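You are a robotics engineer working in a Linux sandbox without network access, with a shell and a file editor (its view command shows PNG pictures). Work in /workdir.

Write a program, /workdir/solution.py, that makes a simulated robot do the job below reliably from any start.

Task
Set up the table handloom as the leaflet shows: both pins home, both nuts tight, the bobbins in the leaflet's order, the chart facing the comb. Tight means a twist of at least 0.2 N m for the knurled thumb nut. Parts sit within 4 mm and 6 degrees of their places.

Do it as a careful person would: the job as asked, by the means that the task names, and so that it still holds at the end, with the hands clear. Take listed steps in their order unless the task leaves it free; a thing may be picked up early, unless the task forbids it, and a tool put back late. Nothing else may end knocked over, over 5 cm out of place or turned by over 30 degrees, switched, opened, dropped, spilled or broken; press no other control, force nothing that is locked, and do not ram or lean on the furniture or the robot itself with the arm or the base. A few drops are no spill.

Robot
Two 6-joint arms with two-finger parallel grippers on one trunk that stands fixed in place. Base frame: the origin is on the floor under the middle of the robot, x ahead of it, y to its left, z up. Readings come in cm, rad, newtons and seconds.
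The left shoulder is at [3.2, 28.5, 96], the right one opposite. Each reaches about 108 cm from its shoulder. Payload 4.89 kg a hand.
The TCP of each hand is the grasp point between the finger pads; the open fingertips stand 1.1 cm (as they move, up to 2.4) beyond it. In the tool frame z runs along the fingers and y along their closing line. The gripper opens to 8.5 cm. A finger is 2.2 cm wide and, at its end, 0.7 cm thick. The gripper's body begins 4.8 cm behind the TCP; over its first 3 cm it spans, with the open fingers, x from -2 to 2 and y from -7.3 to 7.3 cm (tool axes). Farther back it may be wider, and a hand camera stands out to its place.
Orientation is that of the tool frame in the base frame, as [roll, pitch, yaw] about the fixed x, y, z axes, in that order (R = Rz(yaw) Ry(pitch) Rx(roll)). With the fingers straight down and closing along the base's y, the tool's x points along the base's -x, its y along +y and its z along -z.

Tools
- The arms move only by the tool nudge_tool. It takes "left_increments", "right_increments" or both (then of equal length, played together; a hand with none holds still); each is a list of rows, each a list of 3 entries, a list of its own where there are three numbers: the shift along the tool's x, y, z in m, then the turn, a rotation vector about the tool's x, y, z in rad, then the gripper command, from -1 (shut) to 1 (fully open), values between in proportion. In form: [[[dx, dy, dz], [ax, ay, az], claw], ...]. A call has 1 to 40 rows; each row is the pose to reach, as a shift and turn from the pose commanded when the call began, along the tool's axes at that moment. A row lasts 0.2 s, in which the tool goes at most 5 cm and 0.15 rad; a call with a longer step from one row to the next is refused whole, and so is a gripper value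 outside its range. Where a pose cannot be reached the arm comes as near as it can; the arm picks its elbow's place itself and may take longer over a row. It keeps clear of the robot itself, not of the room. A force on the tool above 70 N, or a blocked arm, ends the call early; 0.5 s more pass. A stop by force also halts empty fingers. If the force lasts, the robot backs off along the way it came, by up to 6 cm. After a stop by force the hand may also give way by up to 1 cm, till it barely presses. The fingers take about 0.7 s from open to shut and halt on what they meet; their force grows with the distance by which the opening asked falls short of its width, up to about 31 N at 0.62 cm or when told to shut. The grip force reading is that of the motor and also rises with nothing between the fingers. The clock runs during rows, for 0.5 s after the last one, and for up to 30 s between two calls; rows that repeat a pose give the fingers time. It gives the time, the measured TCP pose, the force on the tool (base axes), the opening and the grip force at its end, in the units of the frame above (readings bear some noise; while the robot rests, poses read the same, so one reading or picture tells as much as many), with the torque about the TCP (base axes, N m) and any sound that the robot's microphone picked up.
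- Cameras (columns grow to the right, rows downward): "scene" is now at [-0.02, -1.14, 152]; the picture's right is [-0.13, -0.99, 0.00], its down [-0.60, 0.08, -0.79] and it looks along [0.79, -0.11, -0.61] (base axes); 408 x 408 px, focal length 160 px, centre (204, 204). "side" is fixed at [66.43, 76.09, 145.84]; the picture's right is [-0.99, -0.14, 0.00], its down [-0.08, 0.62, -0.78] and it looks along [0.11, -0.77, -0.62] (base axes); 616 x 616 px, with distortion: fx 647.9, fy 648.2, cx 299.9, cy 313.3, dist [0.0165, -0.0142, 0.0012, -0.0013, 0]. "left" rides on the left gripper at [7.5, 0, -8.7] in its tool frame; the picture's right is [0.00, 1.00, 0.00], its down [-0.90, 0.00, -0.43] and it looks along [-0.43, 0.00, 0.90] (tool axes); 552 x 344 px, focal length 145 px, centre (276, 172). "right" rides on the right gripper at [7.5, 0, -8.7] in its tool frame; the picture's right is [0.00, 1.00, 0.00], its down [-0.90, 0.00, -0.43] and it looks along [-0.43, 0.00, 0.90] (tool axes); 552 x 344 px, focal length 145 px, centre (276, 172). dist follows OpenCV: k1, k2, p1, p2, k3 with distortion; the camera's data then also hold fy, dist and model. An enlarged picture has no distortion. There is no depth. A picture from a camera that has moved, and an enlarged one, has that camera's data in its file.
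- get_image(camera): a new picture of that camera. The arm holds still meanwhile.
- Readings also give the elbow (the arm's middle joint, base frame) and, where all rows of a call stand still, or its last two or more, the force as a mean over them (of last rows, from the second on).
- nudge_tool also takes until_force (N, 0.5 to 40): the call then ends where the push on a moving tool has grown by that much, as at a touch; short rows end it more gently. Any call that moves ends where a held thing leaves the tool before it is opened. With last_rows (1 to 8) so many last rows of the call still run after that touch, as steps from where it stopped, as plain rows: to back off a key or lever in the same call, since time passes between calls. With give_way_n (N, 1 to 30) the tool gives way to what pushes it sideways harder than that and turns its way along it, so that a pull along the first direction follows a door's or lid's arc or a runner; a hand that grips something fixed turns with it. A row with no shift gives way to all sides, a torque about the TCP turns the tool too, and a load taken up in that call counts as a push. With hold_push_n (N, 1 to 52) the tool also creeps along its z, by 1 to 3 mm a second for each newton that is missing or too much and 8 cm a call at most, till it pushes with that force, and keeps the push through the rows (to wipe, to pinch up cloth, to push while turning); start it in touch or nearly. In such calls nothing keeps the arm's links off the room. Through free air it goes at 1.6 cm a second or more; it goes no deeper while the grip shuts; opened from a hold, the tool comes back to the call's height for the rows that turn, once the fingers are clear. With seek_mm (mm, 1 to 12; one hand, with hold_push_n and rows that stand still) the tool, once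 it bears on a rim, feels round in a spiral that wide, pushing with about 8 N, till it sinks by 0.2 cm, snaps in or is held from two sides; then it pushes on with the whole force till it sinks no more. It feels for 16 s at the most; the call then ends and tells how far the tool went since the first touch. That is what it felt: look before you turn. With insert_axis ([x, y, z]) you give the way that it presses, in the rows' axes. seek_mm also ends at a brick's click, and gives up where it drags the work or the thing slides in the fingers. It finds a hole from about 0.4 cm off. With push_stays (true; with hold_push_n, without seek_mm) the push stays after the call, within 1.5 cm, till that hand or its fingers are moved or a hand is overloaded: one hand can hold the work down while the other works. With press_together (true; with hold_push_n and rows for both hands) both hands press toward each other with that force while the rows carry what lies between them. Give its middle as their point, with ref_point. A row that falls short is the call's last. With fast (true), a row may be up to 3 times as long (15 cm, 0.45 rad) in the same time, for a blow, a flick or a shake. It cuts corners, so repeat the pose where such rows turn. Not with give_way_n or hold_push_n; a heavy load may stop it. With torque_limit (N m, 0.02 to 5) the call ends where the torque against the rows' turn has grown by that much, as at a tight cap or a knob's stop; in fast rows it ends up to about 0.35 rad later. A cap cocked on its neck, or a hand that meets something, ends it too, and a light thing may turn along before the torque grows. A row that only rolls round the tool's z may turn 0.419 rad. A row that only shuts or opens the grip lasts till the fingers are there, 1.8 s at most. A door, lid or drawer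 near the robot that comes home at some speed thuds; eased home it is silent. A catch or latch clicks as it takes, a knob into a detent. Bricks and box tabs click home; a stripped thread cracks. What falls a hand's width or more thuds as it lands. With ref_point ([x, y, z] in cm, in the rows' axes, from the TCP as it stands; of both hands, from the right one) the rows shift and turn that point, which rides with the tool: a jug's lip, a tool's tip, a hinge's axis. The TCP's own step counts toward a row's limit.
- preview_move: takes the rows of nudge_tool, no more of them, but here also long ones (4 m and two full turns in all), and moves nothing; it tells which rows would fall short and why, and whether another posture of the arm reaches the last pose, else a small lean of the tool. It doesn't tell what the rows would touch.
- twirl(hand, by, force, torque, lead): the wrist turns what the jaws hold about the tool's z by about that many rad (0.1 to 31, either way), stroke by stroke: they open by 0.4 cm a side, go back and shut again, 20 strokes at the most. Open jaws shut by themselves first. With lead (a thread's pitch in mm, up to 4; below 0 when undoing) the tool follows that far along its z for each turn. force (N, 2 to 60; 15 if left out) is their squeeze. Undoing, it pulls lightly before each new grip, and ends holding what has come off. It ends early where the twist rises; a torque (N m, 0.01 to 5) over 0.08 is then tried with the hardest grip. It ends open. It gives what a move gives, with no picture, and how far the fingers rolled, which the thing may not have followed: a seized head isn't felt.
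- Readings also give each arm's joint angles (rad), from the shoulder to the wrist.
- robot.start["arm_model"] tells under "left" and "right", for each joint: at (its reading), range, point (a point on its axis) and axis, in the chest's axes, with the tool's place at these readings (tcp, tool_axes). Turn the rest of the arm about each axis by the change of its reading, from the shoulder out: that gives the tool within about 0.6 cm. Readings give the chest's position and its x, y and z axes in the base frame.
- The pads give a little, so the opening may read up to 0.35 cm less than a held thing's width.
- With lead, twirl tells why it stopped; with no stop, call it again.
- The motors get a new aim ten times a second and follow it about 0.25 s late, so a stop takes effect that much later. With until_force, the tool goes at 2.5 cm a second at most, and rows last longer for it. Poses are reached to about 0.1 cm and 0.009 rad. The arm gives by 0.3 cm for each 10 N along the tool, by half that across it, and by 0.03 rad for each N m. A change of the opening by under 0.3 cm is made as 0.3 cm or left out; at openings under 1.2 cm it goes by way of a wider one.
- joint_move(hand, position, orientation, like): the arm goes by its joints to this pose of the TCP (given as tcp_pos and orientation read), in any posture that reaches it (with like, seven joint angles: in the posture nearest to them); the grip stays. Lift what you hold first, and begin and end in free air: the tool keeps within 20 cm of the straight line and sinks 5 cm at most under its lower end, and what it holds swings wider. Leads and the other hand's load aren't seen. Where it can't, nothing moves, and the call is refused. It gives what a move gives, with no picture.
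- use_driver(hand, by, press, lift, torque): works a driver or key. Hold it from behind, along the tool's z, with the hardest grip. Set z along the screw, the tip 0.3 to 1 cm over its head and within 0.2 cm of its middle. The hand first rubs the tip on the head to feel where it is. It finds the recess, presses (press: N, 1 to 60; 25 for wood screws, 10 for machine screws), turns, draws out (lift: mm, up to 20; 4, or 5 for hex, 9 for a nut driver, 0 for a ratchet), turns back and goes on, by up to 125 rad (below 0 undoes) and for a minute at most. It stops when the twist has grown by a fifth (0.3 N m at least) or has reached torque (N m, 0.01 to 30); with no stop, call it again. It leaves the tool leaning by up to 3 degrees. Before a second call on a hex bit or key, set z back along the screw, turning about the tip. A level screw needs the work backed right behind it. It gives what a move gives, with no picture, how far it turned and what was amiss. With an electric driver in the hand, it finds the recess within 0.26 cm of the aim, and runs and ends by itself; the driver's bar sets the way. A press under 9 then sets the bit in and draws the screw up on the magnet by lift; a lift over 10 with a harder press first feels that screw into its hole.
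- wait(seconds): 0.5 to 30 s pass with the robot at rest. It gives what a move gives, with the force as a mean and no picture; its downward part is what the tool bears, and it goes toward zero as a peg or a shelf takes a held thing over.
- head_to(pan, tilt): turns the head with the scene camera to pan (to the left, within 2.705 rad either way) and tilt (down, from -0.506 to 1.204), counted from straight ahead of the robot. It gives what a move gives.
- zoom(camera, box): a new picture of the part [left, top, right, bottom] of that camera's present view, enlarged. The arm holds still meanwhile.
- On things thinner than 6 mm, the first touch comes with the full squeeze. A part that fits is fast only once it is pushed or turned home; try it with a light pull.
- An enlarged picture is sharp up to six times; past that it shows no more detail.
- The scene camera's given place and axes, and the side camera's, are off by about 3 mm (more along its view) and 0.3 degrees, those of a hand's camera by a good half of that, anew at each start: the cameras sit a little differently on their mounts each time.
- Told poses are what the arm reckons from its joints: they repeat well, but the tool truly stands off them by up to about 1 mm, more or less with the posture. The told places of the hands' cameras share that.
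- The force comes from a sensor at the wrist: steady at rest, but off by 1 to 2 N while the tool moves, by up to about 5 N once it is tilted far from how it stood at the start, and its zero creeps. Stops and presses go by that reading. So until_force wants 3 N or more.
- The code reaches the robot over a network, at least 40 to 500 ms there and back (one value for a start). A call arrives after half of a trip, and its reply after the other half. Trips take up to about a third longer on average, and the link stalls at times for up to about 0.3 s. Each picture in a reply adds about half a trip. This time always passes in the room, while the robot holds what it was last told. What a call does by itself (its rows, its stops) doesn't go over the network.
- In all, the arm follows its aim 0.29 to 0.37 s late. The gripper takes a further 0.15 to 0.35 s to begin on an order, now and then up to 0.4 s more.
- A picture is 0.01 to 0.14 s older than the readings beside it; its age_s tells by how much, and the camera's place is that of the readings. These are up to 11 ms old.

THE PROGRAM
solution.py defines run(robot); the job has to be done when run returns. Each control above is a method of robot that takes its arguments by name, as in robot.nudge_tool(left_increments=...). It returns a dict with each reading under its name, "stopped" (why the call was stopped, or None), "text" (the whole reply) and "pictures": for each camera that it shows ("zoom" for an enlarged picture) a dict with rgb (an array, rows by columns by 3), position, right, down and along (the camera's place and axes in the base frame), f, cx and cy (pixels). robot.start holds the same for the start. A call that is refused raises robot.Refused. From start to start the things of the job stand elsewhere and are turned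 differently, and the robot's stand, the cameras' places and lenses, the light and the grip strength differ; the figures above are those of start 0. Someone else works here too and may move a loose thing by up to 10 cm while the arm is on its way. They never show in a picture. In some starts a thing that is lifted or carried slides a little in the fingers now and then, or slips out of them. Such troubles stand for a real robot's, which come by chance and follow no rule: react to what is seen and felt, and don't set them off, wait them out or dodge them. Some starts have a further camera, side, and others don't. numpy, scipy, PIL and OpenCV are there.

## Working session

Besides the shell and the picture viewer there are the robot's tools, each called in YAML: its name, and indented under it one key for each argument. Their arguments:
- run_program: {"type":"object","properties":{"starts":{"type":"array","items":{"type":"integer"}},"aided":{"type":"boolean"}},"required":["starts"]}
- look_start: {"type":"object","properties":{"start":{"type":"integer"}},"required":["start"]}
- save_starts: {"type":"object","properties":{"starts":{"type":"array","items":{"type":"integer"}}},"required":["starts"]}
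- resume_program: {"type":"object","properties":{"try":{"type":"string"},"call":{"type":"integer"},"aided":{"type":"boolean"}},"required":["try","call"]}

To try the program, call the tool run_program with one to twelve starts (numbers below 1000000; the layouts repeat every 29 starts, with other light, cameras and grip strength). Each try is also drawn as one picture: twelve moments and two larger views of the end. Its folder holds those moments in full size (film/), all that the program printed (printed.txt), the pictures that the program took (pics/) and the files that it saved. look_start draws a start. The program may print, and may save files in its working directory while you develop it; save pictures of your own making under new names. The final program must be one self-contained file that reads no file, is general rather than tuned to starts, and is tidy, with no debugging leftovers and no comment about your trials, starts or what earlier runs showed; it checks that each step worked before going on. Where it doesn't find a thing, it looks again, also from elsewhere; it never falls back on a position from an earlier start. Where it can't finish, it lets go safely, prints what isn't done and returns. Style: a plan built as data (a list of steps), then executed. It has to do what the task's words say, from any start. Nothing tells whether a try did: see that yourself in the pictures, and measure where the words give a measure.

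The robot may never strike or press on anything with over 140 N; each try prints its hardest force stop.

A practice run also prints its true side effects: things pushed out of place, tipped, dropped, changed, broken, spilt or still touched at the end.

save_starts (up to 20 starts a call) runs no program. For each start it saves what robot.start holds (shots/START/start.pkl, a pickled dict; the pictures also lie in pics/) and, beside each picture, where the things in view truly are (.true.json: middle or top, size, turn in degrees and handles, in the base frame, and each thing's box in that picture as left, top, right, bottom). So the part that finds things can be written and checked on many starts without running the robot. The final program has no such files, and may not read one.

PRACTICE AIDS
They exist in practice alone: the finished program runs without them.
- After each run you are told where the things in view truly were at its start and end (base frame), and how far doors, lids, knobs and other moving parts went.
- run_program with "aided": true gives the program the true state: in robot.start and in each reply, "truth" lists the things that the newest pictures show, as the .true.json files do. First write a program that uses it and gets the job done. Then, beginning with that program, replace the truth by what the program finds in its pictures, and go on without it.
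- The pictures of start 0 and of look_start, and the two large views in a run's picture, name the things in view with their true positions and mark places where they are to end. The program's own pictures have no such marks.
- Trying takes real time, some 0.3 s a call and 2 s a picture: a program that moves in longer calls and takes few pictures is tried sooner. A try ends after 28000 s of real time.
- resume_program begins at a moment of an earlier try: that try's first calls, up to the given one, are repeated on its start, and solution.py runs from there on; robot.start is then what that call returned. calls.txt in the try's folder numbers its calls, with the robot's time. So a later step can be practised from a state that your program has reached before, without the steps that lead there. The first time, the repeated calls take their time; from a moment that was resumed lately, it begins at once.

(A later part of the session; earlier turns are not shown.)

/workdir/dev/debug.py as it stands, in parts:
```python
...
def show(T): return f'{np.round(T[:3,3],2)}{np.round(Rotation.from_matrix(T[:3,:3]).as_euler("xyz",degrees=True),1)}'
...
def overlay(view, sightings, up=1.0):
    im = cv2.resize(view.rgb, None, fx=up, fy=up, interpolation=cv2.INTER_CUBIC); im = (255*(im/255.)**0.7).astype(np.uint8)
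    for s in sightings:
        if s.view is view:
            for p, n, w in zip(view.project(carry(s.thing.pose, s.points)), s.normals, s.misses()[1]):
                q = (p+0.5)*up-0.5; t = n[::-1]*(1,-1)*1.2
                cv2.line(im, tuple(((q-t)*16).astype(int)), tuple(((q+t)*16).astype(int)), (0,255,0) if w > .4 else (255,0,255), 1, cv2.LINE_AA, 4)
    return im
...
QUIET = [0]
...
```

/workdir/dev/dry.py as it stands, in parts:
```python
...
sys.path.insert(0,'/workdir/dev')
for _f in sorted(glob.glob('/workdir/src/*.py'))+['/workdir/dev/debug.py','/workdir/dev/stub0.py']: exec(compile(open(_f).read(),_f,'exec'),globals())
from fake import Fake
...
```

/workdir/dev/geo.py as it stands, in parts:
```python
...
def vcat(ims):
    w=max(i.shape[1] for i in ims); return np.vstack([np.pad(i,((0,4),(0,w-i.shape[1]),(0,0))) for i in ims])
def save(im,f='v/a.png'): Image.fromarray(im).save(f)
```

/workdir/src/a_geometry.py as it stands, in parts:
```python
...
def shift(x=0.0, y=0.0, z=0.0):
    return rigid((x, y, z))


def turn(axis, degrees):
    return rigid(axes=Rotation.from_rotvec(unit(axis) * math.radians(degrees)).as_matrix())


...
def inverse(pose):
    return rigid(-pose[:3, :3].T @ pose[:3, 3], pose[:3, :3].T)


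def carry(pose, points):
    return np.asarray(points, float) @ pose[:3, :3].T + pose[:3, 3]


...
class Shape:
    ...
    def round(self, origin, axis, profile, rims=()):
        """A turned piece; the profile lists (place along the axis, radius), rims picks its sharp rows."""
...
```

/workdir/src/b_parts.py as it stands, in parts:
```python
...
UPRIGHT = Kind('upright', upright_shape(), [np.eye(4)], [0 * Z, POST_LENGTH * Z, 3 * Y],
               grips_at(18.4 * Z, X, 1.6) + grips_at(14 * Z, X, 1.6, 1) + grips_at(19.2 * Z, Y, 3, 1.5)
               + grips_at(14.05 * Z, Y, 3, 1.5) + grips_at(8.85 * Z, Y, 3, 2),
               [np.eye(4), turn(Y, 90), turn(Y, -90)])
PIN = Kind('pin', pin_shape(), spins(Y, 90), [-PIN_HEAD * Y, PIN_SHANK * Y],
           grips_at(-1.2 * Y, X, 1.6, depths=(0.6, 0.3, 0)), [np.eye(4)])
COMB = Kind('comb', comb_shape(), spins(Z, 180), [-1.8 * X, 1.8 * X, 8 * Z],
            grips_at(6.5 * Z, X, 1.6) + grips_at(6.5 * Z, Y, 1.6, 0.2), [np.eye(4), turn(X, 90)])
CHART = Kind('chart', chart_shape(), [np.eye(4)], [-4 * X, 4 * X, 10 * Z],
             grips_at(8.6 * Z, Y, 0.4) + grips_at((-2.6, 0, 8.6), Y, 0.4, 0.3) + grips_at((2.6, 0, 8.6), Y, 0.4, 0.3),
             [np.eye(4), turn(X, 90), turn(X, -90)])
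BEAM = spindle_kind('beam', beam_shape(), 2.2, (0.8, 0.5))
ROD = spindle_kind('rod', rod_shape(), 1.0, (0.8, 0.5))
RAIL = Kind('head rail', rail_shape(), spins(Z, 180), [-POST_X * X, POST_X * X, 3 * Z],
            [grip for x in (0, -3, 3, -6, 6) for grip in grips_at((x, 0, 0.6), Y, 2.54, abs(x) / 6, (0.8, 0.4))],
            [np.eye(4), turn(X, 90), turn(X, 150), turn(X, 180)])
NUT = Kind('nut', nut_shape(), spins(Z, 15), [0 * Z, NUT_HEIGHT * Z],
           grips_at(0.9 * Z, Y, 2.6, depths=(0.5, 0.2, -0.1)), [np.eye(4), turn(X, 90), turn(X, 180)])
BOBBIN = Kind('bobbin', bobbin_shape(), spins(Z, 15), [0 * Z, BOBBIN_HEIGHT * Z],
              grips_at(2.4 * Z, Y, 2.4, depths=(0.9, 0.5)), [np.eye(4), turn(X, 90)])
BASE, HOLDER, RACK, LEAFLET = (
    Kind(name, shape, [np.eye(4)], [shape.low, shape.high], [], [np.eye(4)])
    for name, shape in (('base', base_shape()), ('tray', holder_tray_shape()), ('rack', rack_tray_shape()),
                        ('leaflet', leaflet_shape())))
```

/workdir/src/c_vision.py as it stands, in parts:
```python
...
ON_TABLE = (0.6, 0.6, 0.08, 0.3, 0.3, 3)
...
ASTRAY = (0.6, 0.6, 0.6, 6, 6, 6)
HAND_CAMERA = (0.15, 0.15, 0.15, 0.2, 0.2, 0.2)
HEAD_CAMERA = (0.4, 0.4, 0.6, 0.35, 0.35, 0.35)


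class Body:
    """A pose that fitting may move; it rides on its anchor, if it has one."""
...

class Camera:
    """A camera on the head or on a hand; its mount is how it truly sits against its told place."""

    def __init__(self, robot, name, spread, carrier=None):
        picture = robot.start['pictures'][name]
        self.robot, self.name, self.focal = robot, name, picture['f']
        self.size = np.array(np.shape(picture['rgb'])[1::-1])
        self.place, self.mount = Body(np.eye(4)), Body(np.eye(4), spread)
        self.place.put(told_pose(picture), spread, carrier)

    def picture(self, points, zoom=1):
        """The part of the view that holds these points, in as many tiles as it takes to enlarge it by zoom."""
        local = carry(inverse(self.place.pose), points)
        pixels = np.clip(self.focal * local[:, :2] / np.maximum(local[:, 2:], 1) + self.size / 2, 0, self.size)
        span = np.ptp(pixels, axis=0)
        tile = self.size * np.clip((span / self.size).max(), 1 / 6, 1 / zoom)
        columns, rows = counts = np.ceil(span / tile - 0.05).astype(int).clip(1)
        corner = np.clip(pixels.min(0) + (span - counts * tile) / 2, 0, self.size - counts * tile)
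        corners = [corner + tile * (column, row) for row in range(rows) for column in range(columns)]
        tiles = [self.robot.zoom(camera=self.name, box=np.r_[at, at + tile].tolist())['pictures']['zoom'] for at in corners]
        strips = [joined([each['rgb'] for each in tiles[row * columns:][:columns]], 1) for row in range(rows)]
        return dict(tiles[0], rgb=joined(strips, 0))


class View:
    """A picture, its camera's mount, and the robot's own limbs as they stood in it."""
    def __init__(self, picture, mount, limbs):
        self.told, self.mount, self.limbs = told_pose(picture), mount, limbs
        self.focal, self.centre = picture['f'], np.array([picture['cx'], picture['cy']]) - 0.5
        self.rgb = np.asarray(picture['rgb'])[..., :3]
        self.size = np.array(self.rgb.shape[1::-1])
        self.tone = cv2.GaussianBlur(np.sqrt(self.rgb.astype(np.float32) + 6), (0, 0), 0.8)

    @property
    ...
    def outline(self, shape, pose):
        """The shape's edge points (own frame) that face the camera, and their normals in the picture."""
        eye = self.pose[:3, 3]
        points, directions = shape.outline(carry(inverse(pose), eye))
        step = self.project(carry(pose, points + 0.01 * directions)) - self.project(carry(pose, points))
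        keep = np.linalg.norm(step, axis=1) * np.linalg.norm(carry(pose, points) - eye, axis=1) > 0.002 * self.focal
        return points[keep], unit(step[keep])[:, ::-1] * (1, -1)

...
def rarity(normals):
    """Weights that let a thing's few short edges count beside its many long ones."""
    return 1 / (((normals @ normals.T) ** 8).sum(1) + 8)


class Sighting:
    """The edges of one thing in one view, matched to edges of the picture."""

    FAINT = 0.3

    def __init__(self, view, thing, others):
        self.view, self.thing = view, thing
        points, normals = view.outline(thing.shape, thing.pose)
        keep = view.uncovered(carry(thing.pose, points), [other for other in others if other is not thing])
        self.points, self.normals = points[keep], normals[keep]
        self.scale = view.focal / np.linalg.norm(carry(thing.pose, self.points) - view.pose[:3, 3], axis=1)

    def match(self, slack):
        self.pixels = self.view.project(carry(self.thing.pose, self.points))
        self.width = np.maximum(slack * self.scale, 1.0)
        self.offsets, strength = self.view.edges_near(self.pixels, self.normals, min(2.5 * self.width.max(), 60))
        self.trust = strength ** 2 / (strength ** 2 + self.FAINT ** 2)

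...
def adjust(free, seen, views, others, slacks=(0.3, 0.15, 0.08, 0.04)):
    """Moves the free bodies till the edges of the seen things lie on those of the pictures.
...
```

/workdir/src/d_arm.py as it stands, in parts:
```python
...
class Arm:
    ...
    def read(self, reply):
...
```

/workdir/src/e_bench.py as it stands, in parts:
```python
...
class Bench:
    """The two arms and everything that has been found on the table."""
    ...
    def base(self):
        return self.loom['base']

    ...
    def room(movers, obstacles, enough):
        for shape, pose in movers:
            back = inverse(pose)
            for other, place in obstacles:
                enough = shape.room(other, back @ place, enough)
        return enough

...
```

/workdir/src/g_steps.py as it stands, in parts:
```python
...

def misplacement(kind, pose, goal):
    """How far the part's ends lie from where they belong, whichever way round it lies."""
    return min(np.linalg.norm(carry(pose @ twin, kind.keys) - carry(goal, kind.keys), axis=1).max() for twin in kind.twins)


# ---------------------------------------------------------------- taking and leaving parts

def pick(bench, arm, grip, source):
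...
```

```bash
cd /workdir; python3 - <<'E'
s=open('src/c_vision.py').read()
s=s.replace('''class Camera:
''','''def joined(tiles, axis):
    """Pictures set edge to edge, each as bright as the one before."""
    whole = np.float32(tiles[0])
    for tile in map(np.float32, tiles[1:]):
        gain = np.median((whole.take(-1, axis) + 10) / (tile.take(0, axis) + 10))
        whole = np.concatenate([whole, gain * tile], axis)
    return whole


class Camera:
''')
s=s.replace('''        self.rgb = np.asarray(picture['rgb'])[..., :3]
        self.size = np.array(self.rgb.shape[1::-1])
        self.tone = cv2.GaussianBlur(np.sqrt(self.rgb.astype(np.float32) + 6), (0, 0), 0.8)
''','''        self.tone = cv2.GaussianBlur(np.sqrt(picture['rgb'] + 6), (0, 0), 0.8)
        self.size = np.array(self.tone.shape[1::-1])
''')
s=s.replace('''    FAINT = 0.3

''','').replace("self.FAINT","FAINT")
s=s.replace('''HEAD_CAMERA = (0.4, 0.4, 0.6, 0.35, 0.35, 0.35)
''','''HEAD_CAMERA = (0.4, 0.4, 0.6, 0.35, 0.35, 0.35)
FAINT, DIRECTIONS = 0.3, 10
''')
s+='''

class EdgeMap:
    """For each direction, how much more than by chance an edge runs within reach (pixels) of each place of a view."""

    def __init__(self, view, reach):
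        self.view, self.pool = view, max(1, round(reach / 1.5))
        gx, gy = (cv2.Sobel(view.tone, cv2.CV_32F, *order, scale=1 / 8) for order in ((1, 0), (0, 1)))
        cosine, sine = (gx * gx - gy * gy).sum(2), 2 * (gx * gy).sum(2)
        power = np.hypot(cosine, sine)
        layers, window = [], np.ones((2 * round(reach) + 1,) * 2, np.uint8)
        for angle in np.arange(DIRECTIONS) * 2 * math.pi / DIRECTIONS:
            hit = np.maximum(2 * (cosine * math.cos(angle) + sine * math.sin(angle)) - power, 0) / (power + FAINT ** 2)
            hit = cv2.dilate(hit, window)[::self.pool, ::self.pool]
            layers.append(np.pad(hit - cv2.blur(hit, (21, 21)), 1))
        self.height, self.layers = len(layers[0]), np.vstack(layers)

    def echo(self, shape, pose, offsets):
        """How well the shape's edges are borne out when it is shifted from the pose by each offset."""
        points, normals = self.view.outline(shape, pose)
        weights = np.cumsum(rarity(normals[::3]).repeat(3)[:len(normals)])
        chosen = np.searchsorted(weights, (np.arange(48) + 0.5) / 48 * weights[-1])
        layer = np.round(np.arctan2(normals[chosen, 1], normals[chosen, 0]) / math.pi * DIRECTIONS) % DIRECTIONS
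        back = inverse(self.view.pose)
        x, y, depth = np.float32(carry(back @ pose, points[chosen]).T[:, :, None]) + np.float32(back[:3, :3] @ offsets.T)[:, None]
        scale, (cx, cy) = self.view.focal / self.pool / np.maximum(depth, 1), np.float32(self.view.centre / self.pool + 1)
        rows = np.clip(scale * y + cy, 0, self.height - 1) + np.float32(self.height * layer[:, None])
        return cv2.remap(self.layers, scale * x + cx, rows, cv2.INTER_NEAREST).mean(0)


def ways_to_lie(kind, rests, yaws, step):
    """The poses that differ by more than step, each with the thing's middle over the origin and its foot at zero."""
    poses, marks = [], np.full((1, len(kind.keys), 3), 1e3)
    keys = np.array([carry(twin, kind.keys) for twin in kind.twins])
    for rest in rests:
        rest = shift(*-carry(rest, kind.shape.middle)[:2], -carry(rest, kind.shape.skin)[:, 2].min()) @ rest
        for pose in (turn(Z, yaw) @ rest for yaw in yaws):
            if np.linalg.norm(carry(pose, keys)[:, None] - marks, axis=-1).max(-1).min() > step:
                poses.append(pose)
                marks = np.vstack([marks, carry(pose, keys[:1])])
    return poses


def likely_poses(kind, poses, low, high, step, views, count):
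    """Of these poses, shifted all over the box from low to high, the count that the views bear out best."""
    middle = (low + high) / 2
    maps = [EdgeMap(view, 0.5 + 0.55 * step * view.focal / np.linalg.norm(middle - view.pose[:3, 3])) for view in views]
    tiles = [np.array_split(np.arange(start, end, step), math.ceil((end - start) / 32)) for start, end in zip(low[:2], high)]
    heights = np.linspace(low[2], high[2], 1 + round((high[2] - low[2]) / 0.7))
    ranked = []
    for xs, ys in itertools.product(*tiles):
        places = np.stack(np.meshgrid(xs, ys, heights), -1).reshape(-1, 3)
        centre = places.mean(0)
        for pose in poses:
            score = sum(each.echo(kind.shape, shift(*centre) @ pose, places - centre) for each in maps)
            for _ in range(count):
                best = score.argmax()
                ranked.append((score[best], shift(*places[best]) @ pose))
                score[np.abs(places[:, :2] - places[best, :2]).max(1) < 1.5] = -np.inf
    found = []
    for _, pose in sorted(ranked, key=lambda pair: -pair[0]):
        if len(found) < count and all(misplacement(kind, pose, other) > 2 for other in found):
            found.append(pose)
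    return found
'''
open('src/c_vision.py','w').write(s)
s=open('src/g_steps.py').read()
a=s.index('def misplacement'); b=s.index('# ---------------------------------------------------------------- taking')
s=s[:a]+s[b:]
open('src/g_steps.py','w').write(s)
s=open('src/b_parts.py').read()
s+='''

def misplacement(kind, pose, goal):
    """How far a thing's ends lie from where they belong, whichever way round it lies."""
    keys = np.column_stack([kind.keys, np.ones(len(kind.keys))]).T
    return np.linalg.norm((pose @ np.array(kind.twins) - goal) @ keys, axis=1).max(1).min()
'''
open('src/b_parts.py','w').write(s)
s=open('dev/debug.py').read()
s=s.replace("im = cv2.resize(view.rgb, None,","im = cv2.resize(np.clip(view.tone**2-6,0,255), None,").replace("(255*(im/255.)**0.7)","(255*(np.clip(im,0,255)/255.)**0.7)")
open('dev/debug.py','w').write(s)
E
cat > dev/base.py <<'E'
import sys,glob,os
sys.path.insert(0,'/workdir/dev')
for _f in sorted(glob.glob('/workdir/src/*.py'))+['/workdir/dev/debug.py']: exec(compile(open(_f).read(),_f,'exec'),globals())
from geo import hcat,vcat,save,ortho
def small(a,s): return cv2.resize(a,None,fx=s,fy=s,interpolation=cv2.INTER_AREA)
E
cat > dev/s1.py <<'E'
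exec(open('/workdir/dev/base.py').read())
QUIET[0]=1
d=pickle.load(open(sys.argv[1],'rb'))
views=[View(dict(d[k],rgb=np.float32(d[k]['rgb'])),Body(np.eye(4),HEAD_CAMERA if k=='scene' else HAND_CAMERA),[]) for k in('left','right','scene')]
things=[]
def find(kind,n,low,high,yaws,step,spread):
    t=time.process_time()
    poses=ways_to_lie(kind,kind.rests[:1],yaws,step)
    c=likely_poses(kind,poses,np.array(low,float),np.array(high,float),step,views,n+4); t1=time.process_time()
    bs=[Body(p,spread,kind.shape,kind.name,kind) for p in c]
    for b in bs: adjust([b],[b],views,things,(0.6,0.3,0.15,0.08))
    print(kind.name,len(poses),'poses',round(t1-t,1),round(time.process_time()-t1,1),'s')
    for b in bs: print('   ',round(b.support,2),show(b.pose))
    k=0
    for b in sorted(bs,key=lambda b:-b.support):
        if k<n and Bench.room([(b.shape,b.pose)],[(t.shape,t.pose) for t in things if t.kind.grips],0)>-0.3: things.append(b); k+=1
    return things[-1]
for kind in(BASE,HOLDER,RACK): find(kind,1,(60,-60,74),(100,60,74),range(-120,-59),1.0,ON_TABLE)
find(LEAFLET,1,(90,-30,74),(125,30,74),range(-120,-59),1.0,(.6,.6,.4,1,1,3))
adjust(things+[v.mount for v in views],things,views,things,(0.8,0.5,0.3,0.15,0.08,0.06))
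print([(t.name,round(t.support,2),show(t.pose)) for t in things],[show(v.mount.pose) for v in views])
h,r=things[1].middle,things[2].middle
for kind,n in((UPRIGHT,2),(CHART,1),(BOBBIN,6),(COMB,1),(PIN,2),(NUT,2)): find(kind,n,(h[0]-16,h[1]-15,74.6),(h[0]+16,h[1]+15,74.6),range(360),.45,ON_TABLE)
for kind,n in((RAIL,1),(BEAM,2),(ROD,2)): find(kind,n,(r[0]-15,r[1]-30,74),(r[0]+15,r[1]+20,75.5),range(360),.7,ASTRAY)
s=adjust([views[2].mount],things,views,things,(0.08,))
save(vcat([small(overlay(v,s),.7) for v in views]))
E
python3 dev/s1.py runs/015_start119/survey.pkl
```

```text
base 16 poses 1.7 1.0 s
    0.42 [74.91 -3.76 74.08][   0.4   -0.1 -101.2]
    0.32 [75.58 -3.84 74.23][  -0.    -0.4 -105.5]
    0.28 [74.03 26.93 74.07][  0.1  -0.9 -93. ]
    0.23 [82.12 26.15 73.63][ -0.2  -0.3 -89.1]
    0.25 [75.97 -3.92 73.97][ -0.3  -0.3 -94.3]
tray 21 poses 1.4 0.5 s
    0.45 [67.93 27.14 74.08][ -0.4   0.4 -92.9]
    0.37 [67.73 26.78 74.01][  0.1  -0.3 -89.9]
    0.34 [67.84 27.99 73.95][ -0.1  -0.4 -96.5]
    0.25 [90.65 10.86 74.04][  0.6  -0.5 -94.1]
    0.32 [60.68 27.52 74.14][  0.   -0.4 -92.4]
rack 21 poses 1.0 0.3 s
    0.33 [81.91 25.   74.44][  0.8  -1.  -94.3]
    0.35 [73.98 25.68 73.8 ][ -0.4  -0.7 -92.6]
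    0.34 [ 75.2  -38.49  73.98][  0.4   0.  -89.9]
    0.43 [ 75.87 -37.81  73.6 ][ -0.   -0.4 -86.8]
    0.24 [81.93 24.57 74.04][  0.5  -0.6 -91.6]
leaflet 21 poses 0.5 0.1 s
    0.45 [96.55  7.42 73.58][  -1.    -0.9 -105.3]
    0.45 [95.58  7.7  74.29][   0.2   -0.1 -101.9]
    0.41 [97.    7.9  74.12][  -1.2   -0.7 -107.9]
    0.42 [95.33  7.41 73.85][   1.2    0.1 -100.4]
    0.41 [96.99  6.86 74.32][  -0.4   -0.1 -100.6]
[('base', np.float64(0.67), '[74.96 -3.62 74.25][   0.1   -0.4 -102. ]'), ('tray', np.float64(0.5), '[67.81 27.23 74.1 ][ -0.4  -0.1 -92.6]'), ('rack', np.float64(0.48), '[ 75.83 -38.26  73.4 ][  0.2  -0.7 -86.7]'), ('leaflet', np.float64(0.63), '[96.6   7.48 73.41][  -0.8   -2.  -104.8]')] ['[0.22 0.19 0.14][-0.  -0.1 -0.2]', '[-0.21 -0.06 -0.23][-0.1 -0.  -0.1]', '[ 0.19  0.33 -0.29][-0.1 -0.2 -0.5]']
upright 40 poses 0.7 0.2 s
    0.69 [83.91 22.41 74.67][  0.   -0.1 -92.5]
    0.64 [84.52 35.43 74.66][ -0.3  -0.  -92.4]
    0.54 [83.91 22.4  74.67][-0.1  0.1 87.5]
    0.47 [84.54 35.44 74.67][ 0.2 -0.  87.8]
    0.26 [79.79 33.43 74.71][ 0.2 -0.2 98.3]
    0.26 [81.69 34.9  74.58][  0.   -0.2 117.3]
chart 51 poses 0.5 0.1 s
    0.39 [86.38 34.76 74.56][   0.2   -0.  -154.3]
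    0.41 [86.59 35.11 74.58][ 0.2 -0.1 22.5]
    0.29 [82.16 32.93 74.7 ][-0.3  0.  25.2]
    0.42 [89.2  36.19 74.58][-0.1  0.  23.9]
    0.35 [85.22 34.   74.65][   0.2   -0.  -158.2]
bobbin 1 poses 0.2 0.1 s
    0.77 [67.84 25.49 74.63][ 0.   0.1 -0.1]
    0.76 [67.63 21.07 74.65][0.  0.  0.1]
    0.76 [67.4  16.67 74.66][0.  0.1 0.1]
    0.79 [68.06 29.9  74.61][ 0.  0. -0.]
    0.75 [68.27 34.32 74.61][ 0.   0.1 -0. ]
    0.73 [68.5  38.73 74.6 ][ 0.  0. -0.]
    0.4 [81.65 28.99 74.68][0. 0. 0.]
    0.44 [85.58 22.74 74.63][-0.1  0.  -0. ]
    0.51 [82.52 22.19 74.43][ 0. -0.  0.]
comb 12 poses 0.3 0.1 s
    0.57 [75.3  19.82 74.64][ -0.2   0.  106.4]
    0.38 [77.27 37.32 74.52][-0.2 -0.1 29.2]
    0.57 [83.37 22.75 74.65][ 0.1  0.  -2.9]
    0.32 [67.53 19.35 74.7 ][ -0.    0.  115.4]
    0.38 [67.7  19.13 74.63][ 0.2  0.3 62.9]
pin 51 poses 0.6 0.1 s
    0.66 [61.25 19.4  75.47][-0.1 -0.1 -2.7]
    0.69 [61.89 32.96 75.44][-0.  -0.  -2.5]
    0.41 [81.98 14.19 75.17][  0.1   0.  -96. ]
    0.36 [74.9  16.86 75.34][0.1 0.  0.5]
    0.29 [88.18 19.11 75.39][  0.1   0.  170.7]
    0.29 [86.81 20.05 75.36][  -0.    -0.  -169.3]
nut 1 poses 0.2 0.1 s
    0.76 [81.74 29.04 74.67][-0.  -0.1 -0. ]
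    0.52 [67.74 25.44 74.58][0.  0.1 0. ]
    0.54 [67.93 30.01 74.54][0. 0. 0.]
    0.75 [81.11 16.62 74.68][-0. -0. -0.]
    0.44 [68.11 34.18 74.62][-0.  0.  0.]
    0.36 [60.89 18.23 74.53][ 0.   0.1 -0. ]
head rail 45 poses 1.1 0.3 s
    0.7 [ 76.5  -24.48  75.93][-8.2  1.8 14.2]
    0.31 [ 78.8  -24.26  73.89][ 9.3  3.  11.4]
    0.27 [ 76.98 -17.7   75.53][ -5.4   0.8 157.2]
    0.47 [ 79.41 -23.76  75.82][-8.6  1.9 14.1]
    0.3 [ 73.63 -24.98  75.02][ 2.6 -2.1 13.3]
beam 45 poses 0.7 0.1 s
    0.65 [ 75.4  -33.01  77.14][1.  0.7 3.4]
    0.51 [ 77.25 -52.96  75.  ][-1.9  1.4 12. ]
    0.65 [ 75.71 -37.96  77.12][-1.7  0.8  3.2]
    0.44 [ 79.3  -51.74  75.48][ 0.3  0.8 16.5]
    0.32 [ 89.91 -62.17  75.39][ 0.2  0.4 -0.3]
    0.47 [ 76.23 -47.68  76.69][  0.8  -1.  177.7]
rod 45 poses 0.8 0.2 s
    0.6 [ 77.26 -53.34  75.08][-3.8 -2.2 16.4]
    0.58 [ 76.23 -46.4   76.66][ 5.6 -0.1  3.4]
    0.42 [ 90.44 -32.53  75.4 ][ 9.1 -1.5 95.8]
    0.28 [ 89.64 -61.73  74.73][-10.2  -1.7   1.3]
    0.27 [ 87.61 -61.54  74.82][ 9.5  1.2 -1. ]
    0.48 [ 76.76 -52.59  75.91][ 0.8  0.7 16.9]
```

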